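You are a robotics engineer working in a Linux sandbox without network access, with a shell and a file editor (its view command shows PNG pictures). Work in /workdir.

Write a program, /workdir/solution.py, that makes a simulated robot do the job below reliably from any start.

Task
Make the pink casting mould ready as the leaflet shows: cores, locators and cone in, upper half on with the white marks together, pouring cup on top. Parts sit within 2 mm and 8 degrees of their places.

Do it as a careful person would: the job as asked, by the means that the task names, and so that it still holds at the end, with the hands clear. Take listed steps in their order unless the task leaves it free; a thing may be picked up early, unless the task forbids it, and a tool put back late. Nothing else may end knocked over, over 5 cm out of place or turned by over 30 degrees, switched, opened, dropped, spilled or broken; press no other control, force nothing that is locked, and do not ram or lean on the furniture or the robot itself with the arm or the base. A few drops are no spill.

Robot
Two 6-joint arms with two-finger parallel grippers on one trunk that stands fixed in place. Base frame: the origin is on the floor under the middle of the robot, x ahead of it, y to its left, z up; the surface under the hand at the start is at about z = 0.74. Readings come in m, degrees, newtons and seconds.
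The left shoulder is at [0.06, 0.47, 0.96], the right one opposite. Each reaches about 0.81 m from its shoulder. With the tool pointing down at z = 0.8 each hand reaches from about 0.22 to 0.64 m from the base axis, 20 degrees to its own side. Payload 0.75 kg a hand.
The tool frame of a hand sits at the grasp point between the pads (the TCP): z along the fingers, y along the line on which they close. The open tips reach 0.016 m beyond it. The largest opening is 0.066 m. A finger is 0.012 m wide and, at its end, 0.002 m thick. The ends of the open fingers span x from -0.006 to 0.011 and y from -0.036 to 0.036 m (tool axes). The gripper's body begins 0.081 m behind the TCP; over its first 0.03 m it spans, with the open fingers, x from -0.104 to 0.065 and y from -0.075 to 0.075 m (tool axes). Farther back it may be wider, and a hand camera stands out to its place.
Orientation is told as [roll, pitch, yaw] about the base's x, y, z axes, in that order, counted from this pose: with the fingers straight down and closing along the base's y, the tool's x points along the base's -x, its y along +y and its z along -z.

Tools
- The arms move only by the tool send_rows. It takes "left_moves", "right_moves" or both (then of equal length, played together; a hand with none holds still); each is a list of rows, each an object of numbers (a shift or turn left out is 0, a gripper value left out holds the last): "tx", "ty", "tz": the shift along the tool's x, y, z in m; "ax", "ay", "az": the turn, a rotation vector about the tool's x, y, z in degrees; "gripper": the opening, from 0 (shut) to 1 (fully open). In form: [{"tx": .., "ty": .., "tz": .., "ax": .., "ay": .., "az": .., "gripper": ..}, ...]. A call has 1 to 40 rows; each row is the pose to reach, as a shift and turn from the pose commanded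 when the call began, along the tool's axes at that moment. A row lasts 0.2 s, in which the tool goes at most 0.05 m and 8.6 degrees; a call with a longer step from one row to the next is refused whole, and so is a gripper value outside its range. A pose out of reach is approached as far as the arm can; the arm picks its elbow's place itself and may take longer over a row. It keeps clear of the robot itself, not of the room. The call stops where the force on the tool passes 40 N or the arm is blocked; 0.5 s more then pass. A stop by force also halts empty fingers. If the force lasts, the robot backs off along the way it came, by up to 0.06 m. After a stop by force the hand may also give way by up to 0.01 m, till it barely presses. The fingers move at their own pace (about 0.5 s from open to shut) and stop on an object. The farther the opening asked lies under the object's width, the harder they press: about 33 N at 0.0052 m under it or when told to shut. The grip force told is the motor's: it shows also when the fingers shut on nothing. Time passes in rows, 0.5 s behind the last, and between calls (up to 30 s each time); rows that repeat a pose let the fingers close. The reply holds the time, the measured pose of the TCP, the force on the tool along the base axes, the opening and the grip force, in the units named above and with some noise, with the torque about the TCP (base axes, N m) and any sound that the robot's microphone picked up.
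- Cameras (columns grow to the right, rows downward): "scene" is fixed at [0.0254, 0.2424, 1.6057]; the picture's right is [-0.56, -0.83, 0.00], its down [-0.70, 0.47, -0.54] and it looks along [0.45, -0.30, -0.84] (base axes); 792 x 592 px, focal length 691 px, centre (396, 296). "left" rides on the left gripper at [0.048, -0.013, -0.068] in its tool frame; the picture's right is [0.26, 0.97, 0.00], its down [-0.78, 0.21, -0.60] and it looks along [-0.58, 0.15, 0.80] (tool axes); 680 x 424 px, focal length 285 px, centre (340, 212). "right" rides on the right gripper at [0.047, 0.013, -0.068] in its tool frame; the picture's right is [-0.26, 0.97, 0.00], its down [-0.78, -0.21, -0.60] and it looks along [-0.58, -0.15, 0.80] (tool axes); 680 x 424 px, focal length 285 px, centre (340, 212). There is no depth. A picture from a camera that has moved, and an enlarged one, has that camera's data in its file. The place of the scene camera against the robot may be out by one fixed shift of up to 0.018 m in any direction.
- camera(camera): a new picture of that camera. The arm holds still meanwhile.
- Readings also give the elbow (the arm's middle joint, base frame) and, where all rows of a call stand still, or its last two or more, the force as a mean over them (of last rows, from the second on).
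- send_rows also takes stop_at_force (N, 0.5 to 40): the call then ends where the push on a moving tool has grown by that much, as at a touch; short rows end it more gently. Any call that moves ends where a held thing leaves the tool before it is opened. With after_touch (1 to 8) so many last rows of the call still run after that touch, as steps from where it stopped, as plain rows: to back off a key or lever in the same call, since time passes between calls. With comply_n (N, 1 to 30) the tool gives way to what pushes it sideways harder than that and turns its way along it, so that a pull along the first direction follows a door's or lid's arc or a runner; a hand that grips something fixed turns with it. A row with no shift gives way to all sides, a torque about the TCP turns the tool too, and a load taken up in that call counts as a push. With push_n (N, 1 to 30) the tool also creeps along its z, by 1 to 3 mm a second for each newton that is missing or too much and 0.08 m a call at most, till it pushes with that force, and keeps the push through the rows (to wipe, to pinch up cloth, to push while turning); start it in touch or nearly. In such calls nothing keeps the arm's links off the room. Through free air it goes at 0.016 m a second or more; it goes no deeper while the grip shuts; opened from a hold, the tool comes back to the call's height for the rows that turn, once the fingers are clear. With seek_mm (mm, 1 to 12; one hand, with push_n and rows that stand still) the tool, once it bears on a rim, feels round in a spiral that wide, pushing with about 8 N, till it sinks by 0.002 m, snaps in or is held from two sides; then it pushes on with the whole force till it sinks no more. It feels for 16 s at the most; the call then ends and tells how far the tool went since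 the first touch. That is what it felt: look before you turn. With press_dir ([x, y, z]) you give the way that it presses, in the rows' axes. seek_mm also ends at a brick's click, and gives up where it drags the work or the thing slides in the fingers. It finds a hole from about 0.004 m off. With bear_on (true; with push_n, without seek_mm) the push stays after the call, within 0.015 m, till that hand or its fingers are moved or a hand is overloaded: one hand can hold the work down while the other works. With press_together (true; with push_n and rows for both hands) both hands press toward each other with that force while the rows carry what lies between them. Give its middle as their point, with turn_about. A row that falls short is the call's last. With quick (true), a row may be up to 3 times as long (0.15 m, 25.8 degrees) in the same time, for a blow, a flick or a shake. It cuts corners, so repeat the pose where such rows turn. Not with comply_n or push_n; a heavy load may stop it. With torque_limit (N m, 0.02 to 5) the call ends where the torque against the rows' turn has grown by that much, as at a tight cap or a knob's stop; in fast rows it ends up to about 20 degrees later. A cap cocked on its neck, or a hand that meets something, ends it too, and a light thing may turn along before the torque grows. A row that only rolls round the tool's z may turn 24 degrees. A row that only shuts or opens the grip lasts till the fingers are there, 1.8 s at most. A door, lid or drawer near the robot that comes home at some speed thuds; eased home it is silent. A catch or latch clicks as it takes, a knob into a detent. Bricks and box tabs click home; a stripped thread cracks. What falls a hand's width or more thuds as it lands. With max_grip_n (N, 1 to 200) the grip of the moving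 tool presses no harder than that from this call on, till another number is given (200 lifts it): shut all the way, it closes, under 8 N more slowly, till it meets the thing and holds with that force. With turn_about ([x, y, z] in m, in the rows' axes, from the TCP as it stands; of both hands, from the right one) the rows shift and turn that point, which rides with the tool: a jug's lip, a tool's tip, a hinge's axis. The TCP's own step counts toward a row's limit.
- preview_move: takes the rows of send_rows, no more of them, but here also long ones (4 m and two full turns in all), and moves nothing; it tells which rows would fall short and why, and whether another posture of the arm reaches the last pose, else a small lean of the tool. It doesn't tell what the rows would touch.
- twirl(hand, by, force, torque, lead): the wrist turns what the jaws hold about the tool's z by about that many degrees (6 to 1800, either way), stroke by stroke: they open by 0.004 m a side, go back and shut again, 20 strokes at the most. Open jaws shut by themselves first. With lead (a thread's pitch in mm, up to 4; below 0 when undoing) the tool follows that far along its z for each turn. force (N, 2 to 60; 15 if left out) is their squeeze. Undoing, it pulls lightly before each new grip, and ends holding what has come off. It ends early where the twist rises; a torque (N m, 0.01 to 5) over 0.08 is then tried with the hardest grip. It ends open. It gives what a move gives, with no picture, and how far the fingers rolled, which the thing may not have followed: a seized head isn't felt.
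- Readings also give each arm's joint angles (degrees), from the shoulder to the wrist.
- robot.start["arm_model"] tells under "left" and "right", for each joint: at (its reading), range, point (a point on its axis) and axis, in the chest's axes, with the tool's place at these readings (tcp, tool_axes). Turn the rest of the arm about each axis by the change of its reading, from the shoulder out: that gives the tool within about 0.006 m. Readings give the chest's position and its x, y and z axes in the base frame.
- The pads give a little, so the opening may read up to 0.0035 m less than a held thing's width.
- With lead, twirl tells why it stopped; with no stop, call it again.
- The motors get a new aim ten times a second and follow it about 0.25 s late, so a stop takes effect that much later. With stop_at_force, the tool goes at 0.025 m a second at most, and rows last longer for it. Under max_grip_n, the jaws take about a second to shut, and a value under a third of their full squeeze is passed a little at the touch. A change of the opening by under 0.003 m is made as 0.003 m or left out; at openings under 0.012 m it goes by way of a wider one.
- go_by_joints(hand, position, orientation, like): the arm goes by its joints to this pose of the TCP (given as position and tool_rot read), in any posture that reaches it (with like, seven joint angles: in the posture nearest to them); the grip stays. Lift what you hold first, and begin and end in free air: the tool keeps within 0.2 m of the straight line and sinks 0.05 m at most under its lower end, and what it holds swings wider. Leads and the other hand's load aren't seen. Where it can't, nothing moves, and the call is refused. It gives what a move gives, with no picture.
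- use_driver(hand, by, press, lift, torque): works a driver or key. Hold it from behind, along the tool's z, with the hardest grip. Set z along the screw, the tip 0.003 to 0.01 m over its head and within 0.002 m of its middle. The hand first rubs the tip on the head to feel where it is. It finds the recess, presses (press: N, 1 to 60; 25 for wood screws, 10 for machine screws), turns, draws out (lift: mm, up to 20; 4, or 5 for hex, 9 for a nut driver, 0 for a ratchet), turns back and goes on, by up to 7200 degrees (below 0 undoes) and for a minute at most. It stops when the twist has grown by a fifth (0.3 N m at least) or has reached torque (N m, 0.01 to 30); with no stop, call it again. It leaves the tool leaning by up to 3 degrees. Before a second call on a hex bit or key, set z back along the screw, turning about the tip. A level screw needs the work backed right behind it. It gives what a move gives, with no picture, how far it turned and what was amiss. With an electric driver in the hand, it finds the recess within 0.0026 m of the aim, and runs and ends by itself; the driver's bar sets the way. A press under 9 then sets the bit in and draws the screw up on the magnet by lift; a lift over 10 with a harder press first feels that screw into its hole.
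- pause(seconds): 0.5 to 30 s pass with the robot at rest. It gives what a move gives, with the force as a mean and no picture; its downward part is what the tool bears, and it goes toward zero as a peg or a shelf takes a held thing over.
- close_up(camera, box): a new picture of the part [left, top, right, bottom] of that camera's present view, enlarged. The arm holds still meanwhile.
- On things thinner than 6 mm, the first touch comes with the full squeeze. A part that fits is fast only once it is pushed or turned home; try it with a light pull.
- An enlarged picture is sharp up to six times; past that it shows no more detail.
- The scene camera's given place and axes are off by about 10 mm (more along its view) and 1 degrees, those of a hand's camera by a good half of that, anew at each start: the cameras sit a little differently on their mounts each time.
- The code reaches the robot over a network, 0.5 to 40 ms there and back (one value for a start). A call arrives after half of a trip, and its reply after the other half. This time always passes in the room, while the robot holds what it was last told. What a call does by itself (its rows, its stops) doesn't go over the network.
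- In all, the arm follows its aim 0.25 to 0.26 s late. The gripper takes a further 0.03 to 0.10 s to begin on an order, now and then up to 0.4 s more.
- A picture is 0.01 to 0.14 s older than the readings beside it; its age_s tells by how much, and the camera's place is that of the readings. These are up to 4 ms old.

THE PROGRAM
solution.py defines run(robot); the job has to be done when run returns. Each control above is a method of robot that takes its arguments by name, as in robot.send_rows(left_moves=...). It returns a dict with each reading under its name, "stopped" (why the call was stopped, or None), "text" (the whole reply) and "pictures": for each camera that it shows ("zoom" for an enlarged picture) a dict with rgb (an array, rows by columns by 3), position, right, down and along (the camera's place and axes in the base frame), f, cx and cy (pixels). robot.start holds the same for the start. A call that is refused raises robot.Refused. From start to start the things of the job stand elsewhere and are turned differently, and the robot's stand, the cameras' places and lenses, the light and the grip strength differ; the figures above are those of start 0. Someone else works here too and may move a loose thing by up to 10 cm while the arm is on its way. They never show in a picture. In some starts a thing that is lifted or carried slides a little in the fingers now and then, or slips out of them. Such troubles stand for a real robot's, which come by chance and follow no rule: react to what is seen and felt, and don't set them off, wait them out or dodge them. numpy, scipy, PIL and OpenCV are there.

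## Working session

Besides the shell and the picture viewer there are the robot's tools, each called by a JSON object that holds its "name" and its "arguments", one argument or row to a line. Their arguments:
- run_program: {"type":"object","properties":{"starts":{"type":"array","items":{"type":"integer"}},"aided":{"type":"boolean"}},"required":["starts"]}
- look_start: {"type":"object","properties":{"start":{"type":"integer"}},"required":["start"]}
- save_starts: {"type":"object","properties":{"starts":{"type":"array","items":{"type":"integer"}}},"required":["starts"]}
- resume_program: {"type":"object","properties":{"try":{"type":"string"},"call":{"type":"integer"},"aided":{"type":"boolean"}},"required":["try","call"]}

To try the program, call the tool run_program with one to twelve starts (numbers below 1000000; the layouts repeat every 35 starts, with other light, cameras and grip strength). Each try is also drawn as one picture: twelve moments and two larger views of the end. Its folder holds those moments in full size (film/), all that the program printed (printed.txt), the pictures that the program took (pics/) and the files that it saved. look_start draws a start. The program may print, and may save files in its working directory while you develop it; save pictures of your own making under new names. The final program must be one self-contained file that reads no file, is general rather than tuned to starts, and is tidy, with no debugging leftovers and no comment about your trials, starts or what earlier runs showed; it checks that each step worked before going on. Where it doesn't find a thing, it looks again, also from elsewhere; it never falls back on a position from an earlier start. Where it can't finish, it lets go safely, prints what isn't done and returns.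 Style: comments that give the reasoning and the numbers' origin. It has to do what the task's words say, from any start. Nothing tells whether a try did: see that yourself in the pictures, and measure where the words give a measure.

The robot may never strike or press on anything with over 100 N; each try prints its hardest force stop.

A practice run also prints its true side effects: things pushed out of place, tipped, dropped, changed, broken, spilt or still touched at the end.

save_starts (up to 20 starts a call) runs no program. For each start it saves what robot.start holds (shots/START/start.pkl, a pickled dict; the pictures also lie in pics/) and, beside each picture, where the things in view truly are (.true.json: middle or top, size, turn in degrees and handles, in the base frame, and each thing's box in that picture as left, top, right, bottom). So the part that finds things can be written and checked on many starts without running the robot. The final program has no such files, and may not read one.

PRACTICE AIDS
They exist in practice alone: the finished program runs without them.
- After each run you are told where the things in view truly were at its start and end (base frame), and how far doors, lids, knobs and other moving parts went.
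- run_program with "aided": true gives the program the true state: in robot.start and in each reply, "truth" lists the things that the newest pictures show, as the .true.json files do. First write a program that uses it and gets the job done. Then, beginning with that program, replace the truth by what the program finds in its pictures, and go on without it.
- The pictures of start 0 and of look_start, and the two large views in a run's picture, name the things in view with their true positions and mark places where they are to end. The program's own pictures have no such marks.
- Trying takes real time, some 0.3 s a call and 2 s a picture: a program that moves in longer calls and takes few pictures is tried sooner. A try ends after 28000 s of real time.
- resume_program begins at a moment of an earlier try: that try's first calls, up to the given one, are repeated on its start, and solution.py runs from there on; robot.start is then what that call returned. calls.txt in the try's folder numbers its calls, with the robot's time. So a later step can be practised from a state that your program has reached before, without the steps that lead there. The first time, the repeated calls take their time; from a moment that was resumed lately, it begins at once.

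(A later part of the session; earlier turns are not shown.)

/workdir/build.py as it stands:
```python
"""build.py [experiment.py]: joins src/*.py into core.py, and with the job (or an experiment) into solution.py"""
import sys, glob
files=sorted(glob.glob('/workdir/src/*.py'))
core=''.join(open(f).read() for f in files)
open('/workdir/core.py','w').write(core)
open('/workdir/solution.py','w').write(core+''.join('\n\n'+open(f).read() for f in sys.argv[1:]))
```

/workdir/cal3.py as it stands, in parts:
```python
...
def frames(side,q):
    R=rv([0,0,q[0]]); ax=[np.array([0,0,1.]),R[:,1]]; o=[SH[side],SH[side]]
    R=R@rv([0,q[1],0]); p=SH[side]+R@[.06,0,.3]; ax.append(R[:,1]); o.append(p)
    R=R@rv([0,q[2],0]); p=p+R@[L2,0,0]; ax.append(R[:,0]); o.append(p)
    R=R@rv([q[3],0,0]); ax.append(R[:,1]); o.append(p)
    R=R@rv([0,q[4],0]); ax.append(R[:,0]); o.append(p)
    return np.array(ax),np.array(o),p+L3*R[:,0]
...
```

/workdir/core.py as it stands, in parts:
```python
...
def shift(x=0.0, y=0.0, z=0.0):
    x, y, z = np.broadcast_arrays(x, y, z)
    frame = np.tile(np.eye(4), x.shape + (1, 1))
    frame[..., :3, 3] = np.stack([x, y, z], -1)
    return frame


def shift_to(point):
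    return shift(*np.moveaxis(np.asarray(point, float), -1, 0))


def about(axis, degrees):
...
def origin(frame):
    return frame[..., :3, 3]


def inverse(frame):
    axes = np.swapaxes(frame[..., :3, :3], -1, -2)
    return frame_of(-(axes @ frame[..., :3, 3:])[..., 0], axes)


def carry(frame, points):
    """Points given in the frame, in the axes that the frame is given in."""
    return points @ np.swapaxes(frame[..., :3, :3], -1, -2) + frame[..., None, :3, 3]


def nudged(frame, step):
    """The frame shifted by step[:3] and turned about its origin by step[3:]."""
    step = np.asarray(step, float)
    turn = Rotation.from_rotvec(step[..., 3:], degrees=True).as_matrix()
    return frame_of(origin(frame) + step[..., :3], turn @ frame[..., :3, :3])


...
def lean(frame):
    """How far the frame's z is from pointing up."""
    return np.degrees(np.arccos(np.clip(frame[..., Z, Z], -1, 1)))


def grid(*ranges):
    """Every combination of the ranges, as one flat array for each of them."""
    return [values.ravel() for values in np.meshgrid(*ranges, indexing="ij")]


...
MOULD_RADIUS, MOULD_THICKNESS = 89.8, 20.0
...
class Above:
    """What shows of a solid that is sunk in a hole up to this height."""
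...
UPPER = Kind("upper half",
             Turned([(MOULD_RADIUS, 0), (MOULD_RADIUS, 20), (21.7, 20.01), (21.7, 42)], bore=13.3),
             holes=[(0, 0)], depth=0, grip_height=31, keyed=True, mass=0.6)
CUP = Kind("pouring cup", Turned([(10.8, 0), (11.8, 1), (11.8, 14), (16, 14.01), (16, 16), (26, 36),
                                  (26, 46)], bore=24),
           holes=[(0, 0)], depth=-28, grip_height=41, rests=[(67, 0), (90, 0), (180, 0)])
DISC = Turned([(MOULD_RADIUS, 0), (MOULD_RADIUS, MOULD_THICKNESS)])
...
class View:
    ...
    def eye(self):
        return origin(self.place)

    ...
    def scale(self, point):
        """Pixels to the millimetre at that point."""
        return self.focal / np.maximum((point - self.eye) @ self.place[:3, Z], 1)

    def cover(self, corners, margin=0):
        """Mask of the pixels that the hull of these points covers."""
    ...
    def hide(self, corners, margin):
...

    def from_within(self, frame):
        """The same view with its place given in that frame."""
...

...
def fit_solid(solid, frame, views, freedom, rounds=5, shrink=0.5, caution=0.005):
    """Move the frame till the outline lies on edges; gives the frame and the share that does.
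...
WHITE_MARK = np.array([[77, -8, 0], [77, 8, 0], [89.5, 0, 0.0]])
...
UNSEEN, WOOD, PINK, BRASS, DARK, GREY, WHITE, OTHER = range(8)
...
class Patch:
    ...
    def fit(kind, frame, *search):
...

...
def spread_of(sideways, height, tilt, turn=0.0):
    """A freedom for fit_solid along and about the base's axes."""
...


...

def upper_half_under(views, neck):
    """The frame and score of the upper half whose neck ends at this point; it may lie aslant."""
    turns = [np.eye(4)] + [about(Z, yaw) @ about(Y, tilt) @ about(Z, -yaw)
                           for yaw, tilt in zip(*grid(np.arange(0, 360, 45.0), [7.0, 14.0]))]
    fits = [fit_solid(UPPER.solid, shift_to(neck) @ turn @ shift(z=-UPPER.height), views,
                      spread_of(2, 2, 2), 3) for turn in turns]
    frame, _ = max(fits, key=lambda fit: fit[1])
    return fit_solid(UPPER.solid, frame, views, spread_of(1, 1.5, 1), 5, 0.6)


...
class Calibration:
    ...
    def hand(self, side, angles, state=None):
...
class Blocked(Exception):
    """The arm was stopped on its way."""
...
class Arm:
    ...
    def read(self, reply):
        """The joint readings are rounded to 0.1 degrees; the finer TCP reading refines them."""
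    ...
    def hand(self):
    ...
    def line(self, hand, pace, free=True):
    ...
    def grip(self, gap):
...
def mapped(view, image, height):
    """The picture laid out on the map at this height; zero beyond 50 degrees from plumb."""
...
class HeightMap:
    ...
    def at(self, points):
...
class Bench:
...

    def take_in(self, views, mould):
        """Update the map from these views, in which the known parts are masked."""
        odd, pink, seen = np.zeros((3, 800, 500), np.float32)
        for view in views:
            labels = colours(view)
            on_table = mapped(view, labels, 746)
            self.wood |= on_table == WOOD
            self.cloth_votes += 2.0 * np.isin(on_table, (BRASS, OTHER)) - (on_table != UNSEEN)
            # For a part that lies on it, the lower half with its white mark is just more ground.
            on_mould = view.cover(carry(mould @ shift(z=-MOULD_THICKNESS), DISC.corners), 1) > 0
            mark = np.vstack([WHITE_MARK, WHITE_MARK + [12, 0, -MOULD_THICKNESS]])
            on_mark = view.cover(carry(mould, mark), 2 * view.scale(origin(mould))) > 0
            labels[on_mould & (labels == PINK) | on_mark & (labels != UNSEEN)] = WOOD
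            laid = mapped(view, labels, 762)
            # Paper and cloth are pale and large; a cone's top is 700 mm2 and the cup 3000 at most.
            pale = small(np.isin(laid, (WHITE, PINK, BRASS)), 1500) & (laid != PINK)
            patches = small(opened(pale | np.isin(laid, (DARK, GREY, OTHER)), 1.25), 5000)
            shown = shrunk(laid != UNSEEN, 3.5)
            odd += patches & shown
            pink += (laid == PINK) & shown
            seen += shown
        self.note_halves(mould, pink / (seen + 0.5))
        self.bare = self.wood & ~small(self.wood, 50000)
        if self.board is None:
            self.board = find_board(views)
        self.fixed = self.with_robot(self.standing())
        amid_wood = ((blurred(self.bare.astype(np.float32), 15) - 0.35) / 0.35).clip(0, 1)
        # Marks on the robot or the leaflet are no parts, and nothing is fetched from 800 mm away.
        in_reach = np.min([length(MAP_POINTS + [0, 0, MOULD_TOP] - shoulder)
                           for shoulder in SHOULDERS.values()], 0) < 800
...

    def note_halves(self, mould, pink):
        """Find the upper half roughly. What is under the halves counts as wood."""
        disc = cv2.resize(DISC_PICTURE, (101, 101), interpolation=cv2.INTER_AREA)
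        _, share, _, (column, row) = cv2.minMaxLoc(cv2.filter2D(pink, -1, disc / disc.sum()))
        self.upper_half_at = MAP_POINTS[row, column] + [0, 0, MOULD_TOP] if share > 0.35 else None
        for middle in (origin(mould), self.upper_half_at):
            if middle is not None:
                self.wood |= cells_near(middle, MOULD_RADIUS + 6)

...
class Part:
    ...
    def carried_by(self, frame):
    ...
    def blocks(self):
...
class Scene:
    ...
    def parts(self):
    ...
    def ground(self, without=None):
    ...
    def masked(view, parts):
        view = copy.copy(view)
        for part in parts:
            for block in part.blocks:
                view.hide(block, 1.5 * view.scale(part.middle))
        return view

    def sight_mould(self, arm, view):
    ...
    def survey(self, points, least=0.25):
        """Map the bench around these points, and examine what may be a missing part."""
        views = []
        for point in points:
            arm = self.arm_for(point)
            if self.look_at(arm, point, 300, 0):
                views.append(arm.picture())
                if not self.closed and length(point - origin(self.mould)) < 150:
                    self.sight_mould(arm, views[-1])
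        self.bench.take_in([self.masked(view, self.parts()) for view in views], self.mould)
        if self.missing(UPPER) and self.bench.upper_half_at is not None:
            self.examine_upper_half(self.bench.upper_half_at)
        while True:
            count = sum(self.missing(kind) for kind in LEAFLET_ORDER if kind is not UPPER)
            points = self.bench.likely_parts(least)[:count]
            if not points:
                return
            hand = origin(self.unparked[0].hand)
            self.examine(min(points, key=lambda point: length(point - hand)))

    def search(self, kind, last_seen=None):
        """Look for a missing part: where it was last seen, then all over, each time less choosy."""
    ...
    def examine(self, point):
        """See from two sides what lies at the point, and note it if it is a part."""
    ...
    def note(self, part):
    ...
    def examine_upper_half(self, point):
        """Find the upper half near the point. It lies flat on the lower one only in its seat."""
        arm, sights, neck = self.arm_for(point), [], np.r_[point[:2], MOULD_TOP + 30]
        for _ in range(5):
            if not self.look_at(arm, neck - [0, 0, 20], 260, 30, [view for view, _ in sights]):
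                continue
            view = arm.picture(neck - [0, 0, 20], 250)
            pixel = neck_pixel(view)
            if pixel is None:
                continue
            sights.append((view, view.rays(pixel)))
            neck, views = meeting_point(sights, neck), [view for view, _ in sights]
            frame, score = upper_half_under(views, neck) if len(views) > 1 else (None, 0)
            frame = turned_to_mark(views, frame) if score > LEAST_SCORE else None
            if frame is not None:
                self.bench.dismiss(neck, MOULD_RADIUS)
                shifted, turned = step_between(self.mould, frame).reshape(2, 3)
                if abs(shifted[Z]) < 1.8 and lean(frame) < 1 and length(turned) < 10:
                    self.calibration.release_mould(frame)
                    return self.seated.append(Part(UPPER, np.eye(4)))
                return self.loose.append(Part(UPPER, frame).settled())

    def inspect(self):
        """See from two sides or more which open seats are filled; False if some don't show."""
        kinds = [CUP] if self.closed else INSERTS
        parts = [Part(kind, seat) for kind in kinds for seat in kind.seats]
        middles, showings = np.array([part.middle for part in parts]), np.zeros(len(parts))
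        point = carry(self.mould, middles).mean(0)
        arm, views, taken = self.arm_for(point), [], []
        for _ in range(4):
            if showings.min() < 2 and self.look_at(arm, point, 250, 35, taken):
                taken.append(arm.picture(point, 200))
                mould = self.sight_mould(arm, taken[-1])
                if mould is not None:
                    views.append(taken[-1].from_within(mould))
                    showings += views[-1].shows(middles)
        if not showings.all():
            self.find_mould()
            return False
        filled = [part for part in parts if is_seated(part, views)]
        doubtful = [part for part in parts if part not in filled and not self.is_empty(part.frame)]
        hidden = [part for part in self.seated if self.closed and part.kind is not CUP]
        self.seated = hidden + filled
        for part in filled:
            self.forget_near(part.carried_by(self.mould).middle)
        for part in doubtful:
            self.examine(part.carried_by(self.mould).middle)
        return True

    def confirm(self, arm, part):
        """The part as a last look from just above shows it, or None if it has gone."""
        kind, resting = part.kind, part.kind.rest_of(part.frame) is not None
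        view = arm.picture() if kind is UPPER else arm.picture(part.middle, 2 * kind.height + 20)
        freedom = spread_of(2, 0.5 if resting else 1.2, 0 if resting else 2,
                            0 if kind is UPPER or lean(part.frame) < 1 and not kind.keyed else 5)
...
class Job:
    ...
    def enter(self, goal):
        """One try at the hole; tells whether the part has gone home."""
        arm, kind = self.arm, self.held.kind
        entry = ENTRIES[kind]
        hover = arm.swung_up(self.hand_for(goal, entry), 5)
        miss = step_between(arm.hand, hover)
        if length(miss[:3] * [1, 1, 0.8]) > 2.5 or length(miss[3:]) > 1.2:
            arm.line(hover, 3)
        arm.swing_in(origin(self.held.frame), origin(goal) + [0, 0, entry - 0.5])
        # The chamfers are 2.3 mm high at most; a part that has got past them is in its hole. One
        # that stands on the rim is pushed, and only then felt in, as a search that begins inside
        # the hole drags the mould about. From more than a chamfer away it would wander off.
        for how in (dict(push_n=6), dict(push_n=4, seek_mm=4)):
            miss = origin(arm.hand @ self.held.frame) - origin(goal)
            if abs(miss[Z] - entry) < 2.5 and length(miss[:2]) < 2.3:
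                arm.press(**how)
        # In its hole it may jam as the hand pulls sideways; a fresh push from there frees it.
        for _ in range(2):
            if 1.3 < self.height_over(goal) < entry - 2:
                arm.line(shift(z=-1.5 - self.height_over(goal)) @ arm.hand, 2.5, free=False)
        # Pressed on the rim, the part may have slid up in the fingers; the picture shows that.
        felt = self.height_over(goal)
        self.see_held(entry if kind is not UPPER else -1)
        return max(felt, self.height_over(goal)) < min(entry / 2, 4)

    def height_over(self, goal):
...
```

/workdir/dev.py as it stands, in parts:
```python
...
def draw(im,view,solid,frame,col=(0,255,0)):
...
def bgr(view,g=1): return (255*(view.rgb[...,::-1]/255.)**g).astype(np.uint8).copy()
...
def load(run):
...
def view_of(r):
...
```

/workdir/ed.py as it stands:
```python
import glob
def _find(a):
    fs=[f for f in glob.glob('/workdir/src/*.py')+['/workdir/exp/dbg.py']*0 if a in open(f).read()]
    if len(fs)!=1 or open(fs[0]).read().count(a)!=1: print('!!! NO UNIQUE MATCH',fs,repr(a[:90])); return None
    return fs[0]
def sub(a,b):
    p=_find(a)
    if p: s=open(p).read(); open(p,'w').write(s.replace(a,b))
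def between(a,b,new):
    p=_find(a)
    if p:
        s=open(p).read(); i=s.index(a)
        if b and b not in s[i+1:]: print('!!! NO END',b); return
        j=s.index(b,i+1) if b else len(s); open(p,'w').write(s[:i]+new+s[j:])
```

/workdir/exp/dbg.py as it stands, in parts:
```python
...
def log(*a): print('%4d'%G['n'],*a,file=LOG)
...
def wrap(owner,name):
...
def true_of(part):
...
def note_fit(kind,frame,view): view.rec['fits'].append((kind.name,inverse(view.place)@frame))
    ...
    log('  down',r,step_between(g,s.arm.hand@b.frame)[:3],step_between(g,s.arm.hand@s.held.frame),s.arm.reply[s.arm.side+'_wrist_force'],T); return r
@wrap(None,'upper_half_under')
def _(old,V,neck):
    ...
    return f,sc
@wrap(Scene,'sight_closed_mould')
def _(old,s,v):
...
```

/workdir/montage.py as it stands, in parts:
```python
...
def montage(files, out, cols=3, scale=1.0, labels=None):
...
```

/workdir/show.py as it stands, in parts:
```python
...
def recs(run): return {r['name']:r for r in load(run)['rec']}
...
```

```bash
cd /workdir && cat > exp/cock2.py <<'EOF'
import sys,re,glob,numpy as np
E=dict(cone=6,drop=10,round=9,locator=6,upper=13,pouring=14)
rows=[]
for d in sorted(sum([glob.glob(f'runs/{r}_*') for r in sys.argv[1:]],[])):
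    L=open(d+'/log.txt').read().split('\n'); kind=None
    for i,l in enumerate(L):
        m=re.search(r'INSERT (\w+)',l)
        if m: kind=m.group(1)
        V=lambda l:[np.array(x.replace(',',' ').split(),float) for x in re.findall(r'\[([^\]]*)\]',l)]
        if 'swing from' in l: at=V(l)[1]; steps=''
        if '  push' in l or '  seek' in l: at=at+V(l)[0][:3]; steps+=l.split()[1][0]
        if ' down ' in l and ('True' in l or 'False' in l):
            v=V(l); t=re.search(r' t(\d+)',l)
            rows.append((d[5:],l.split()[0],kind,steps,np.hypot(*at[:2]),at[2],np.hypot(*v[0][:2]),v[0][2],np.hypot(*v[1][3:5]),int(t.group(1)) if t else -1,'down True' in l))
for k in E:
    R=[r for r in rows if r[2]==k and 1.3<r[5]<E[k]-2]; a=np.array([r[4] for r in R])
    print(k,len(R),'lateral before last push',np.percentile(a,[50,90,99]).round(1))
    for r in R:
        if r[4]>1.9 or 6<r[9]<170 or not r[10]: print('   ',r[0],r[1],r[3],'before %.1f z %.1f after %.1f z %.1f lean %.1f true %d %s'%r[4:])
EOF
./py exp/cock2.py 019 020 021 026
```

```text
cone 23 lateral before last push [0.6 2.  5.6]
    020_start36 192 s before 2.2 z 2.1 after 2.5 z 2.0 lean 14.8 true 14 False
    021_start50 452 ps before 4.9 z 3.6 after 4.7 z 3.0 lean 6.0 true 177 False
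    021_start57 240 ps before 5.8 z 2.4 after 5.7 z 1.6 lean 20.0 true 141 False
    021_start57 257  before 0.6 z 3.0 after 3.2 z 1.2 lean 2.4 true 151 True
    026_start16 158  before 0.5 z 3.3 after 1.1 z 2.7 lean 9.3 true 9 True
drop 152 lateral before last push [0.7 1.1 4. ]
    019_start15 417 s before 9.8 z 7.9 after 21.6 z 8.0 lean 3.0 true 3 False
    019_start17 182 s before 0.9 z 1.8 after 0.6 z 0.9 lean 7.5 true 8 True
    019_start17 213  before 0.4 z 7.5 after 1.7 z 5.3 lean 0.7 true 1 False
    019_start19 232 s before 3.9 z 2.8 after 3.2 z 2.3 lean 3.5 true 44 False
    019_start29 279 s before 1.8 z 6.7 after 7.6 z 6.3 lean 9.0 true 15 False
    019_start30 196 s before 1.9 z 2.4 after 1.5 z 1.2 lean 6.8 true 8 True
    019_start34 334 s before 1.7 z 2.0 after 1.9 z 1.5 lean 8.1 true 8 True
    020_start39 221  before 0.9 z 7.2 after 1.4 z 1.2 lean 6.3 true 7 True
    020_start44 370 s before 4.0 z 3.2 after 5.1 z 1.4 lean 10.4 true 166 True
    020_start45 230 s before 2.8 z 3.8 after 2.6 z 3.3 lean 9.4 true 12 True
    021_start47 247 ps before 3.2 z 3.8 after 4.7 z 3.3 lean 4.8 true 12 True
    026_start15 363 ps before 2.8 z 6.1 after 3.2 z 6.0 lean 20.0 true 25 False
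round 146 lateral before last push [0.5 0.8 1.6]
    019_start34 448 s before 4.1 z 2.8 after 5.1 z 2.2 lean 14.2 true 15 False
locator 76 lateral before last push [0.5 1.1 7.1]
    019_start30 549 s before 13.5 z 1.4 after 15.4 z 1.2 lean 2.7 true 1 False
    019_start30 628  before 0.8 z 1.5 after 0.2 z 0.3 lean 2.0 true 7 True
    020_start36 640 s before 3.9 z 1.4 after 3.7 z 1.3 lean 0.8 true 14 True
    020_start45 500 s before 4.9 z 1.6 after 4.7 z 1.5 lean 2.6 true 9 True
    026_start57 518  before 2.1 z 2.9 after 2.2 z 2.1 lean 0.4 true 3 True
upper 42 lateral before last push [0.7 1.8 3.2]
    019_start17 582 s before 3.2 z 2.3 after 4.8 z 1.9 lean 1.4 true 1 True
    019_start2 625  before 1.1 z 10.2 after 2.5 z 9.4 lean 0.7 true 0 False
    020_start39 724  before 0.5 z 10.2 after 2.9 z 7.9 lean 0.8 true 0 False
    020_start45 542 s before 1.9 z 3.7 after 2.8 z 1.1 lean 0.6 true 1 True
    021_start47 535  before 0.4 z 10.3 after 3.9 z 10.4 lean 0.2 true 0 False
    021_start55 623  before 1.5 z 10.3 after 5.7 z 10.3 lean 0.6 true 0 False
    021_start55 637 p before 3.2 z 10.6 after 7.6 z 11.3 lean 0.9 true 1 False
    021_start55 650 p before 2.5 z 6.9 after 3.1 z 0.9 lean 0.9 true 1 True
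pouring 43 lateral before last push [0.8 2.3 4.1]
    019_start19 772  before 2.9 z 5.9 after 1.2 z 0.6 lean 0.8 true 1 True
    019_start29 561  before 3.9 z 3.7 after 2.4 z -0.1 lean 0.2 true 0 True
    026_start15 635  before 4.0 z 7.2 after 4.0 z 0.3 lean 3.4 true 4 True
    026_start16 602  before 0.8 z 11.1 after 6.1 z 7.2 lean 3.3 true 5 False
    026_start45 551  before 2.0 z 7.5 after 1.7 z -0.4 lean 0.2 true 1 True
    026_start57 630 p before 4.1 z 11.4 after 14.1 z 11.7 lean 13.1 true 13 False
    026_start59 660  before 2.3 z 11.8 after 7.9 z 1.6 lean 10.0 true 10 True
```

```bash
cd /workdir && cat > e3.py <<'EOF'
from ed import *
between('''def upper_half_under(views, neck):''','','''def fit_aslant(solid, point, height, tilt, views):
    """The frame and score of a solid whose axis has this height at the point.

    It is tried upright, and leaning to all sides by the tilt and by twice that.
    """
    turns = [np.eye(4)] + [about(Z, yaw) @ about(Y, tip) @ about(Z, -yaw)
                           for yaw, tip in zip(*grid(np.arange(0, 360, 45.0), [tilt, 2 * tilt]))]
    fits = [fit_solid(solid, shift_to(point) @ turn @ shift(z=-height), views,
                      spread_of(2, 2, tilt / 3.5), 3) for turn in turns]
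    frame, _ = max(fits, key=lambda fit: fit[1])
    return fit_solid(solid, frame, views, spread_of(1, 1.5, tilt / 7), 5, 0.6)
''')
sub('''            frame, score = upper_half_under(views, neck) if len(views) > 1 else (None, 0)
''','''            if len(views) < 2:
                continue
            frame, score = fit_aslant(UPPER.solid, neck, UPPER.height, 7, views)
''')
sub('''        for part in doubtful:
            self.examine(part.carried_by(self.mould).middle)
        return True
''','''        for part in doubtful:
            self.examine(part.carried_by(self.mould).middle)
        if self.closed and not filled:
            # The cup may be wedged askew in the neck, where its colour doesn't tell it from that.
            frame, score = fit_aslant(Above(CUP.solid, 15), [0, 0, UPPER.height], 11, 12, views)
            if score > 0.45:
                self.note(Part(CUP, self.mould @ frame))
        return True
''')
sub('''        view = copy.copy(view)
        for part in parts:
            for block in part.blocks:
                view.hide(block, 1.5 * view.scale(part.middle))
        return view
''','''        """Of the upper half only the neck is hidden, as a part may have fallen on its disc."""
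        view = copy.copy(view)
        for part in parts:
            view.hide(part.blocks[-1], 1.5 * view.scale(part.middle))
        return view
''')
sub('''        self.bench.take_in([self.masked(view, self.parts()) for view in views], self.mould)
''','''        halves = [self.mould @ shift(z=-MOULD_THICKNESS)]
        halves += [part.frame for part in self.parts() if part.kind is UPPER]
        self.bench.take_in([self.masked(view, self.parts()) for view in views], halves)
''')
sub('''    def take_in(self, views, mould):
        """Update the map from these views, in which the known parts are masked."""
        odd, pink, seen = np.zeros((3, 800, 500), np.float32)
''','''    def take_in(self, views, halves):
        """Update the map from views with the known parts masked, and the known halves' frames."""
        odd, pink, seen = np.zeros((3, 800, 500), np.float32)
        mark = np.vstack([WHITE_MARK + [0, 0, MOULD_THICKNESS], WHITE_MARK + [12, 0, 0]])
''')
between('''            # For a part that lies on it, the lower half with''','''            laid = mapped(view, labels, 762)''','''            # For a part that lies on it, a half with its white mark is just more ground.
            for half in halves:
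                on_half = view.cover(carry(half, DISC.corners), 1) > 0
                on_mark = view.cover(carry(half, mark), 2 * view.scale(origin(half))) > 0
                labels[on_half & (labels == PINK) | on_mark & (labels != UNSEEN)] = WOOD
''')
sub('''        self.note_halves(mould, pink / (seen + 0.5))''','''        self.note_halves(halves, pink / (seen + 0.5))''')
sub('''    def note_halves(self, mould, pink):''','''    def note_halves(self, halves, pink):''')
sub('''        for middle in (origin(mould), self.upper_half_at):''','''        for middle in (*map(origin, halves), self.upper_half_at):''')
sub('''        return max(felt, self.height_over(goal)) < min(entry / 2, 4)
''','''        seen = self.height_over(goal)
        # It can also wedge itself askew, a little short of its seat.
        askew = seen > 1 and lean(arm.hand @ self.held.frame) > 6
        return max(felt, seen) < min(entry / 2, 4) and not askew
''')
s=open('exp/dbg.py').read()
a=s.index("@wrap(None,'upper_half_under')"); b=s.index("@wrap(Scene,'sight_closed_mould')")
s=s[:a]+'''@wrap(None,'fit_aslant')
def _(old,solid,p,h,t,V):
    f,sc=old(solid,p,h,t,V); k=UPPER if solid is UPPER.solid else CUP; log('  upper' if k is UPPER else '  cup aslant',origin(f),'lean %.1f score %.2f'%(lean(f),sc),true_of(Part(k,f)))
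    for v in V: note_fit(k,f,v)
    return f,sc
'''+s[b:]
open('exp/dbg.py','w').write(s)
EOF
python e3.py; python build.py exp/dbg.py; awk 'length>100' core.py; cat dev.py show.py; sed -n '/^class View/,/^def /p' src/c_vision.py
```

```text
from core import *
import pickle, glob, time, os
from montage import montage
np.set_printoptions(precision=2,suppress=True,linewidth=200)
def draw(im,view,solid,frame,col=(0,255,0)):
    pts,sp=solid.outline(carry(inverse(frame),view.eye[None])[0])
    for p,s in zip(pts,sp):
        a,b=view.pixels(carry(frame,np.array([p-s*.3,p+s*.3])))
        if max(abs(a).max(),abs(b).max())<5000: cv2.line(im,tuple((a*16).astype(int)),tuple((b*16).astype(int)),col,1,cv2.LINE_AA,4)
    return im
def bgr(view,g=1): return (255*(view.rgb[...,::-1]/255.)**g).astype(np.uint8).copy()
def given_place(p):
    U,_,V=np.linalg.svd(np.array([p['right'],p['down'],p['along']]).T); return frame_of(np.array(p['position'])*1000,U@V)
def load(run):
    D=pickle.load(open(f'/workdir/runs/{run}/rec.pkl','rb'))
    for r in D['rec']: r['file']=f"/workdir/runs/{run}/x_{r['name']}.jpg"; r['run']=run
    return D
def view_of(r):
    v=View(dict(r,rgb=cv2.imread(r['file'])[...,::-1].copy()),r['place'])
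    if r.get('hand') is not None:
        for s in(-1,1): v.hide(carry(r['hand'],finger(s,r['gap'],75).reshape(-1,3)),.8*v.scale(origin(r['hand'])))
    return v
RUNS=[os.path.basename(d) for d in sorted(glob.glob('/workdir/runs/009_*')+glob.glob('/workdir/runs/010_*'))]
def pairs(name=None):
    out=[]
    for run in RUNS:
        R=[r for r in load(run)['rec'] if 'thing' in r]
        for a,b in zip(R[::2],R[1::2]):
            if 'tilt' in a['thing'] and a['thing']['name'] in ([name] if name else ('drop core','round core','domed locator','spreader cone','upper mould half','pouring cup')): out.append((a,b))
    return out
def crop(im,w=300,h=300): H,W=im.shape[:2]; return im[H//2-h//2:H//2+h//2,W//2-w//2:W//2+w//2]
def final_views(run,first='sm'):
    D=load(run); cal=Calibration(); cal.state=D['cal']; out=[]
    for r in D['rec']:
        if r['name'][0] in first:
            r['hand']=cal.hand(r['side'],r['angles']); r['place']=r['hand']@D['mounts'][r['side']]
            v=view_of(r); v.rec=r; out.append(v)
    return D,cal,out
"""show.py run n1 n2 ... : pictures with their fits"""
from dev import *
import sys
KIND={k.name:k for k in LEAFLET_ORDER}
def recs(run): return {r['name']:r for r in load(run)['rec']}
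def pic(r,g=.8):
    v=view_of(r); im=bgr(v,g)
    for n,f in r['fits']: draw(im,v,KIND[n].solid,v.place@f)
    return im
if __name__=='__main__':
    R=recs(sys.argv[1]); N=[]
    for a in sys.argv[2:]:
        lo,hi=(a.split('-')*2)[:2]; N+=[n for n in R if int(lo)<=n<=int(hi)]
    c=2 if len(N)<=4 else 3 if len(N)<=9 else 4
    montage([pic(R[n]) for n in N],'v/m.png',c,{2:1,3:.8,4:.62}[c],[str(n) for n in N])
class View:
    """A picture and where it was taken from; the camera's axes are right, down and along."""

    def __init__(self, picture, place):
        self.rgb = picture["rgb"]
        self.focal = picture["f"]
        self.middle = np.array([picture["cx"], picture["cy"]]) - 0.5
        self.place = place
        self.free = np.ones(self.rgb.shape[:2], np.uint8)
        self.edge_maps = {}

    @property
    def eye(self):
        return origin(self.place)

    def pixels(self, points):
        seen = (points - self.eye) @ self.place[:3, :3]
        return seen[..., :2] / np.maximum(seen[..., 2:], 1) * self.focal + self.middle

    def rays(self, pixels):
        slopes = (np.asarray(pixels) - self.middle) / self.focal
        return unit(np.concatenate([slopes, 1 + 0 * slopes[..., :1]], -1) @ self.place[:3, :3].T)

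    def on_plane(self, pixels, height):
        rays = self.rays(pixels)
        return self.eye + rays * (height - self.eye[Z]) / np.minimum(rays[..., Z:], -1e-3)

    def scale(self, point):
        """Pixels to the millimetre at that point."""
        return self.focal / np.maximum((point - self.eye) @ self.place[:3, Z], 1)

    def cover(self, corners, margin=0):
        """Mask of the pixels that the hull of these points covers."""
        mask = np.zeros_like(self.free)
        hull = cv2.convexHull(np.clip(self.pixels(corners), -2e4, 2e4).round().astype(np.int32))
        cv2.fillConvexPoly(mask, hull, 1)
        if margin >= 1:
            cv2.polylines(mask, [hull], True, 1, 2 * int(margin))
        return mask

    def hide(self, corners, margin):
        self.free = self.free & 1 - self.cover(corners, margin)

    def from_within(self, frame):
        """The same view with its place given in that frame."""
        view = copy.copy(self)
        view.place = inverse(frame) @ self.place
        return view

    def shows(self, points):
        return sample(self.free, self.pixels(points)) > 0

    def normals(self, points, spans):
        """Normals and lengths of small pieces of edge in the picture."""
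        along = self.pixels(points + spans / 2) - self.pixels(points - spans / 2)
        return unit(np.stack([along[:, 1], -along[:, 0]], -1)), length(along)

    def slopes(self, points, normals, pivot):
        """How far each point goes along its normal for a nudge about the pivot, in pixels."""
        seen = (points - self.eye) @ self.place[:3, :3]
        inward = -(normals * seen[:, :2]).sum(1) / seen[:, 2]
        pull = (np.c_[normals, inward] * self.focal / seen[:, 2:]) @ self.place[:3, :3].T
        return np.c_[pull, np.radians(np.cross(points - pivot, pull))]

    def edges(self, width):
        """Edge direction as a double-angle vector, of about the same size for faint and strong
        edges, since polished steel mirrors the wood and hardly stands out from it."""
        if 0 not in self.edge_maps:
            shades = np.log(blurred(self.rgb.astype(np.float32), 1.1) + 20)
            down, right = np.gradient(shades, axis=(0, 1))
            xx, yy, xy = (right * right).sum(2), (down * down).sum(2), (right * down).sum(2)
            around = blurred(xx + yy, 2.5) + 0.012**2
            self.edge_maps[0] = np.dstack([xx - yy, 2 * xy]) / around[..., None] / 2
        if width not in self.edge_maps:
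            self.edge_maps[width] = blurred(self.edge_maps[0], width) * np.hypot(1, width / 1.2)
        return self.edge_maps[width]


# ---------------------------------------------------------------------------
# Fitting a solid to the edges in pictures
# ---------------------------------------------------------------------------

RANDOM_STEPS = np.random.default_rng(0).normal(size=(400, 6))


def edge_tables(solid, frame, views, pivot, reach):
```

```bash
cd /workdir && cat > exp/aslant.py <<'EOF'
from dev import *
from show import recs
R=recs('026_start59')
V=[view_of(R[n]) for n in (667,670)]
V=[v.from_within(v.place@R[n]['seen']) for v,n in zip(V,(667,670))]
t=time.time(); f,s=fit_aslant(Above(CUP.solid,15),[0,0,UPPER.height],11,12,V); print('cocked',origin(f),lean(f),s,time.time()-t)
montage([draw(bgr(v),v,CUP.solid,f) for v in V],'v/m.png',2,1,['a','b'])
for d in sorted(glob.glob('runs/02[016]_*')):
    R=load(os.path.basename(d))['rec']
    U=[r for r in R if r['fits'] and r['fits'][-1][0]=='upper half' and 'seen' not in r and r['gap']>60]
    if len(U)<2: continue
    V=[view_of(r) for r in U[-2:]]; V=[v.from_within(v.place@r['fits'][-1][1]) for v,r in zip(V,U[-2:])]
    f,s=fit_aslant(Above(CUP.solid,15),[0,0,UPPER.height],11,12,V); print(d[5:],'%.2f'%s,end='; ')
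EOF
./py exp/aslant.py
```

```text
cocked [ 0.42 -1.04 30.92] 10.126125039339628 0.6968476589828059 0.3593287467956543
020_start35 0.27; 020_start36 0.19; 020_start37 0.15; 020_start38 0.15; 020_start39 0.20; 020_start40 0.19; 020_start41 0.14; 020_start42 0.17; 020_start43 0.19; 020_start44 0.16; 020_start45 0.17; 020_start46 0.20; 021_start47 0.17; 021_start48 0.21; 021_start49 0.17; 021_start50 0.16; 021_start51 0.15; 021_start52 0.17; 021_start53 0.21; 021_start54 0.22; 021_start55 0.17; 021_start56 0.17; 021_start57 0.24; 021_start58 0.17; 026_start15 0.16; 026_start16 0.15; 026_start26 0.13; 026_start45 0.16; 026_start50 0.18; 026_start57 0.21; 026_start58 0.14; 026_start59 0.24; 026_start60 0.17; 026_start61 0.16; 026_start62 0.21; 026_start63 0.20; 
```

```bash
cd /workdir && cat > e4.py <<'EOF'
from ed import *
sub('''            # The cup may be wedged askew in the neck, where its colour doesn't tell it from that.
''','''            # The cup may be wedged askew in the neck. An empty neck scores under 0.3 for that.
''')
EOF
python e4.py; cat exp/dbg.py > exp/sab.py; cat >> exp/sab.py <<'EOF'
SAB=[0]
@wrap(Job,'enter')
def _(old,s,g):
    if s.held.kind is CUP and SAB[0]==1:
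        SAB[0]=2; a=s.arm; log('SABOTAGE drop on disc')
        a.line(shift(z=20)@a.hand,5); a.line(shift(-10,52,0)@a.hand,8); a.line(shift(z=-32)@a.hand,8); a.grip(66); a.line(shift(z=50)@a.hand,8)
        raise Blocked('sabotage')
    r=old(s,g)
    if r and s.held.kind is CUP and SAB[0]==0:
        SAB[0]=1; a=s.arm; log('SABOTAGE wedge')
        p=shift_to(origin(g)+[0,0,11]); ax=a.hand[:3,1]
        a.line(shift(z=4)@a.hand,2); a.line(nudged(p,np.r_[0,0,0,14*ax])@inverse(p)@a.hand,2,free=False); a.line(shift(z=-2)@a.hand,2,free=False)
    return r
EOF
python build.py exp/sab.py; grep -v TEXT runs/026_start59/log.txt | awk '$1>=555 && $1<=590' | cut -c1-150
```

```text
 555 restate right [ 0.  -0.5 -0.3 -0.1  0.2  0.1]
 556   push [-0.1 -0.1  0.  -0.   0.  -0.1] dt 3
 558 STOPPED send_rows stopped in row 4 (right hand): it sank and bears again, or is held from two sides; the commanded pose is now the measured one
 558 restate right [ 0.  -0.5 -0.3 -0.1  0.2  0.1]
 559   seek [ 1.9  2.5 -4.5 -0.6  0.4 -0.1] dt 10
 560   held 0.85 0.85 0.86 [-0.4  0.   0.8 -0.1 -5.  -0. ] gap 12.6 TRUE [ 0.6 -0.2  1.3] t11
 560   down True [1.3 2.  1. ] [ 0.8  0.9  0.2 -5.2  2.5  0. ] [-1.2, -0.5, 5.1] TRUE [ 0.6 -0.2  1.3] t11
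 564   learn right [ 0.4 -0.4  0.1  0.   0.1  0.1] True
 564   seated locator True 0.83 0.96 1.3 3.4 TRUE [1.6 1.4 1. ] t11
 564 inspect
 567   learn right [2.2 0.6 1.9 0.2 0.  0. ] True
 570   learn right [-0.6 -0.7 -0.8 -0.   0.2  0.1] True
 570   seated cone True 0.86 0.86 0.3 0.5 TRUE [ 0.6 -0.6  0. ] t0
 570   seated drop core True 0.51 0.53 0.2 0.7 TRUE [2.6 0.9 0. ] t0
 570   seated drop core True 0.39 0.41 0.2 1.3 TRUE [-0.9  2.4  0. ] t0
 570   seated drop core True 0.38 0.40 0.2 1.2 TRUE [-1.4 -1.2  0. ] t0
 570   seated drop core True 0.51 0.56 0.3 1.2 TRUE [ 2.2 -1.6  0. ] t0
 570   seated round core True 0.80 0.80 0.2 0.6 TRUE [ 0.6 -1.   0. ] t0
 570   seated round core True 0.70 0.71 0.2 0.6 TRUE [ 1.  -0.6  0. ] t0
 570   seated round core True 0.65 0.69 0.2 1.1 TRUE [0.6 0.7 0. ] t0
 570   seated round core True 0.70 0.73 0.3 1.0 TRUE [0.3 0.4 0. ] t0
 570   seated locator True 0.96 0.97 0.5 0.9 TRUE [1.2 0.3 0. ] t0
 570   seated locator False 0.77 0.95 0.9 1.9 TRUE [1.4 1.2 1. ] t11
 570   seated locator True 0.93 0.94 0.4 0.7 TRUE [-0.2  0.2  0. ] t0
 570 examine [ 530.6 -104.7  776. ]
 575   recognise locator [ 531. -103.  778.] lean 12 0.49 TRUE [ 1.  -0.8 -0.8] t11
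 575 inspected True 11
 575 PICK locator [ 531. -103.  778.] lean 12 right tilt 8 camup roll -2 width 13.9 
 578   confirm locator 0.81 True [ 0.2 -1.8 -2.8 -2.6 -0.3  1.8] TRUE [0.9 0.6 2.1] t11
 582   settle [1.9 0.9 3.2] -> [ 0.7  0.3  0.9  0.2 -0.2 -0.1] 2
 584   gap 12.6
 585   held 0.60 0.65 0.62 [ 0.4  0.1 -1.2  0.   3.   0. ] gap 12.6 TRUE [-0.3 -0.3 -1.2] t9
 585 INSERT locator [-72.4  26.3  -6. ] tilt 17 camup
 586   carried [ 0.2 -0.5 -1.3 -0.2 -0.2 -0.3] tq 8.2
 587   learn right [-0.1  0.  -0.6  0.   0.1  0.1] True
 589   held 0.69 0.71 0.73 [-0.3 -0.1  0.9  0.8  5.4  0.3] gap 12.6 TRUE [ 1.2 -0.   0.3] t5
 590   learn right [-0.3  0.1 -0.7  0.   0.   0.1] True
```

```bash
cd /workdir && cat exp/fin.py; ./py exp/fin.py 026
```

```text
"""The true state of the inserts in the last picture before the upper half is picked."""
import sys,glob,pickle,re,numpy as np
for d in sorted(glob.glob('/workdir/runs/%s*'%sys.argv[1])):
    try: R=pickle.load(open(d+'/rec.pkl','rb'))['rec']
    except Exception as e: print(d,e); continue
    last={}
    L=open(d+'/log.txt').read().split('\n')
    ns=[int(l.split()[0]) for l in L if 'inspected True 12' in l]
    if not ns: print(d,'none'); continue
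    n=ns[-1]
    recs=[r for r in R if r['name']<=n][-3:]
    out=[]
    for r in recs[::-1]:
        T=r['truth']; lo=[t for t in T if t['name']=='lower mould half']
        if not lo: continue
        c=np.array(lo[0]['centre'])*1000
        ins=[t for t in T if t['name'] in('drop core','round core','domed locator','spreader cone')]
        if len(ins)>len(out): out=[(t['name'][:4],round(float(np.linalg.norm((np.array(t['centre'])*1000-c)[:2])),1),round(t['centre'][2]*1000),t['tilt']) for t in ins]
    nom={'drop':(None,773),'roun':(56,773),'dome':(77,776),'spre':(0,778)}
    print(d.split('/')[-1],len(out),[o for o in out if o[3]%180>1 and o[3]%180<179 or o[2]!=nom[o[0]][1]])
026_start15 12 []
026_start16 12 []
026_start26 12 []
026_start45 12 []
026_start50 12 []
026_start57 12 []
026_start58 12 []
026_start59 12 []
026_start60 12 []
026_start61 12 []
026_start62 12 []
026_start63 12 []
```

{"name": "resume_program", "arguments": {
  "try": "026_start59",
  "call": 600,
  "aided": true
}}

```text
start 59: the program ran to its end; ended at 2976 s after 1103 calls; force stops 0; side effects: mould funnel is still touched; picture: runs/027_start59/film.png
truly, at the start (base frame, m): lower mould half middle [0.46, -0.073, 0.762], turned -90.0 degrees; drop core middle [0.382, 0.062, 0.763], turned -80.0 degrees; drop core middle [0.454, 0.1, 0.763], turned -112.0 degrees; drop core middle [0.357, 0.123, 0.763], turned -180.0 degrees; drop core middle [0.342, 0.064, 0.763], turned 56.0 degrees; round core middle [0.346, -0.178, 0.763], turned 58.0 degrees; round core middle [0.597, 0.2, 0.747], turned 91.0 degrees; round core middle [0.464, 0.193, 0.763], turned -33.0 degrees; round core middle [0.484, 0.062, 0.763], turned -90.0 degrees; domed locator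 middle [0.415, 0.165, 0.762], turned 106.0 degrees; domed locator middle [0.443, 0.044, 0.762], turned 15.0 degrees; domed locator middle [0.332, -0.038, 0.75], turned -69.0 degrees; spreader cone middle [0.593, 0.029, 0.757], turned -71.0 degrees; upper mould half middle [0.521, -0.297, 0.773], turned -10.0 degrees; pouring cup middle [0.572, 0.135, 0.775], turned 133.0 degrees; mould board middle [0.46, -0.073, 0.753], turned -90.0 degrees
truly, at the end (base frame, m): lower mould half middle [0.459, -0.073, 0.762], turned -90.0 degrees; upper mould half middle [0.46, -0.073, 0.793], turned -90.0 degrees; pouring cup middle [0.431, -0.035, 0.814], turned -9.0 degrees; mould board middle [0.46, -0.073, 0.753], turned -90.0 degrees; folded work t-shirt middle [0.472, 0.441, 0.769], turned -89.0 degrees; folded work t-shirt middle [0.478, 0.433, 0.749], turned -91.0 degrees; mould leaflet middle [0.856, -0.093, 0.873], turned -97.0 degrees
146 missing {'round core': 4, 'locator': 2}
270 missing {'round core': 4, 'locator': 1}
547 missing {'locator': 1}
651 missing {'locator': 1}
859 restate left [-0.3 -3.4 -0.2  0.2 -0.1  0.1]
860 NO GRIP gap 65.8
942 missing {'pouring cup': 1}
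1101 OUT OF CALLS
1101 END 3016s cpu 151s pics 395 d1.01 d1 d1.11 r1 l1 l1.01 u2 p1
```

```bash
cd /workdir && grep -v TEXT runs/027_start59/log.txt | awk '$1>=835' | cut -c1-200 | head -110
```

```text
 837   recognise pouring cup [435. -41. 811.] lean 74 0.45 TRUE [-0.9 -1.1  1.8] t73
 837 missing {}
 837 PICK pouring cup [435. -41. 811.] lean 74 left tilt 34 camdown roll 0 width 52.0 
 841   confirm pouring cup 0.78 True [ 0.  -0.2  1.3  0.2  2.   2.7] TRUE [-0.3 -0.3  0.1] t73
 844   settle [ 2.3 -0.3  2.3] -> [ 0.5 -0.6  1.4 -0.1 -0.  -0.2] 1
 846   gap 49.8
 847   held 0.59 0.60 0.59 [-0.6  0.3  0.1 -0.2 -0.8 -0.2] gap 49.8 TRUE [-1.   0.  -0.1] t73
 847 INSERT pouring cup [ 0.  0. 28.] tilt 41 camup
 849   carried [ 1.4 -0.9 -2.1  0.3  0.1 -0.1] tq 8.5
 850   closed 0.93 [-0.5 -0.4 -0. ]
 852   held 0.79 0.79 0.78 [ 0.2 -0.2 -0.  -0.1  1.3 -0.1] gap 49.8 TRUE [-0.4  0.2 -0.2] t1
 853   closed 0.92 [-0.3 -0.  -0.1]
 853 SABOTAGE drop on disc
 859 restate left [-0.3 -3.4 -0.2  0.2 -0.1  0.1]
 860 NO GRIP gap 65.8
 860 LOSE pouring cup [451. -30. 762.] lean 1
 860 inspect
 865   closed 0.75 [-0.5 -0.1 -0.6]
 867   closed 0.88 [1.5 0.7 0.6]
 867   seated pouring cup False 0.06 0.12 0.2 2.9 TRUE [-9.5 50.5 -8. ] t0
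 867   cup aslant [ 2.2 -5.3 30.5] lean 22.6 score 0.21 TRUE [457.1 -24.9 763.3] t0
 867 inspected True 13
 867 examine [450.6 -30.2 762. ]
 869 survey 4 ()
 884 examine [444. -44. 762.]
 886 examine [304. 290. 762.]
 889 examine [322. 288. 762.]
 891 examine [ 248. -310.  762.]
 894 examine [ 248. -292.  762.]
 896 examine [438.   8. 762.]
 898 examine [ 248. -274.  762.]
 900 examine [480. -44. 762.]
 902 examine [340. 286. 762.]
 905 examine [ 248. -256.  762.]
 908 examine [448. -62. 762.]
 910 examine [252. 272. 762.]
 913 examine [358. 286. 762.]
 915 examine [464. -56. 762.]
 918 examine [298. 306. 762.]
 921 examine [494. -28. 762.]
 923 examine [260.  84. 762.]
 925 examine [432.  24. 762.]
 927 examine [ 254. -200.  762.]
 932 examine [436. -76. 762.]
 934 examine [248. 248. 762.]
 937 examine [498. -68. 762.]
 940 examine [440. -10. 762.]
 942 missing {'pouring cup': 1}
 942 survey 12 (0.25,)
 974 examine [482. -30. 762.]
 976 examine [ 426. -496.  762.]
 981   recognise drop core [ 437. -519.  746.] lean 72 0.04 TRUE [-14.2 405.   26.6] t0
 981 examine [446. -40. 762.]
 984 examine [532. 192. 762.]
 987 examine [436. -26. 762.]
 989 examine [ 544. -430.  762.]
 995   recognise drop core [ 558. -454.  778.] lean 90 0.04 TRUE [-64.6 340.1  -4.6] t0
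 995 examine [716. 250. 762.]
1001   recognise pouring cup [733. 254. 763.] lean 100 0.06 TRUE [-276.6 -290.3   51.8] t0
1001 examine [430.  -2. 762.]
1003 examine [468. -40. 762.]
1007 examine [ 562. -432.  762.]
1012   recognise drop core [ 549. -468.  777.] lean 88 0.03 TRUE [-55.1 353.6  -3.8] t0
1012 examine [714. 394. 762.]
1014 missing {'pouring cup': 1}
1014 survey 12 (0.18,)
1043 examine [712. 250. 762.]
1049   recognise pouring cup [728. 249. 768.] lean 33 0.06 TRUE [-271.3 -285.4   46.7] t0
1049 examine [708. 268. 762.]
1053   travel top +52 miss [-1.1  0.7  0.5] 2
1054   recognise pouring cup [694. 279. 801.] lean 65 0.07 TRUE [-237.5 -315.5   14.5] t0
1054 examine [720. 234. 762.]
1058   recognise pouring cup [744. 252. 767.] lean 91 0.07 TRUE [-287.3 -287.9   47.6] t0
1058 examine [534. 192. 762.]
1065 examine [ 432. -498.  762.]
1071   recognise drop core [ 443. -517.  751.] lean 88 0.02 TRUE [-19.9 402.9  22.4] t0
1071 examine [706. 288. 762.]
1078   recognise pouring cup [742. 284. 748.] lean 98 0.08 TRUE [-285.7 -320.6   67.2] t0
1078 examine [ 550. -430.  762.]
1085   recognise drop core [ 543. -468.  774.] lean 95 0.04 TRUE [-49.8 354.   -1.4] t0
1085 examine [478.  20. 762.]
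1092 examine [ 566. -436.  762.]
1098   recognise drop core [ 546. -466.  780.] lean 94 0.04 TRUE [-52.4 351.5  -7. ] t0
1098 examine [ 412. -102.  762.]
1100 examine [452.  22. 762.]
1101 OUT OF CALLS
1101 END 3016s cpu 151s pics 395 d1.01 d1 d1.11 r1 l1 l1.01 u2 p1
```

```bash
cd /workdir && grep -v TEXT runs/027_start59/log.txt | awk '$1>=795 && $1<=837' | cut -c1-200; ./py show.py 027_start59 865-886
```

```text
 795   carried [ 0.5  0.8 -0.8  0.1  0.2  0.1] tq 8.7
 796   closed 0.96 [-0.9 -0.5 -0.1]
 798   held 0.70 0.70 0.70 [ 0.1  0.  -0.  -0.   0.   0. ] gap 50.7 TRUE [0.2 1.  0.1] t0
 799   closed 0.96 [-1.3  0.7  0.4]
 804   swing from [ 0.9 -1.2  4.1] calls 4 to [ 1.5 -0.2  9.6]
 806   held 0.70 0.70 0.70 [ 0.7  0.  -0.4 -0.1  2.2  0.1] gap 50.7 TRUE [0.5 0.8 0.6] t2
 806   down True [ 2.1 -1.6  0. ] [ 1.3 -0.1  0.   2.   0.8  0.2] [0.7, -0.5, 3.5] TRUE [0.5 0.8 0.6] t2
 806 SABOTAGE wedge
 812 LOSE pouring cup [458. -79. 823.] lean 0
 812 inspect
 816   closed 0.82 [ 1.8 -0.5 -0.5]
 818   closed 0.88 [0.7 0.7 0.4]
 818   seated pouring cup False 0.01 0.05 0.1 4.1 TRUE [-26.4  36.7 -10. ] t73
 818   cup aslant [ 3.7 -7.  33.5] lean 28.3 score 0.16 TRUE [440.4 -38.4 759.2] t73
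 818 inspected True 13
 818 examine [457.6 -79.1 823. ]
 820 survey 4 ()
 829 examine [416. -18. 762.]
 831 examine [402. -28. 762.]
 833 examine [432. -24. 762.]
 837   recognise pouring cup [435. -41. 811.] lean 74 0.45 TRUE [-0.9 -1.1  1.8] t73
 837 missing {}
 837 PICK pouring cup [435. -41. 811.] lean 74 left tilt 34 camdown roll 0 width 52.0 
```

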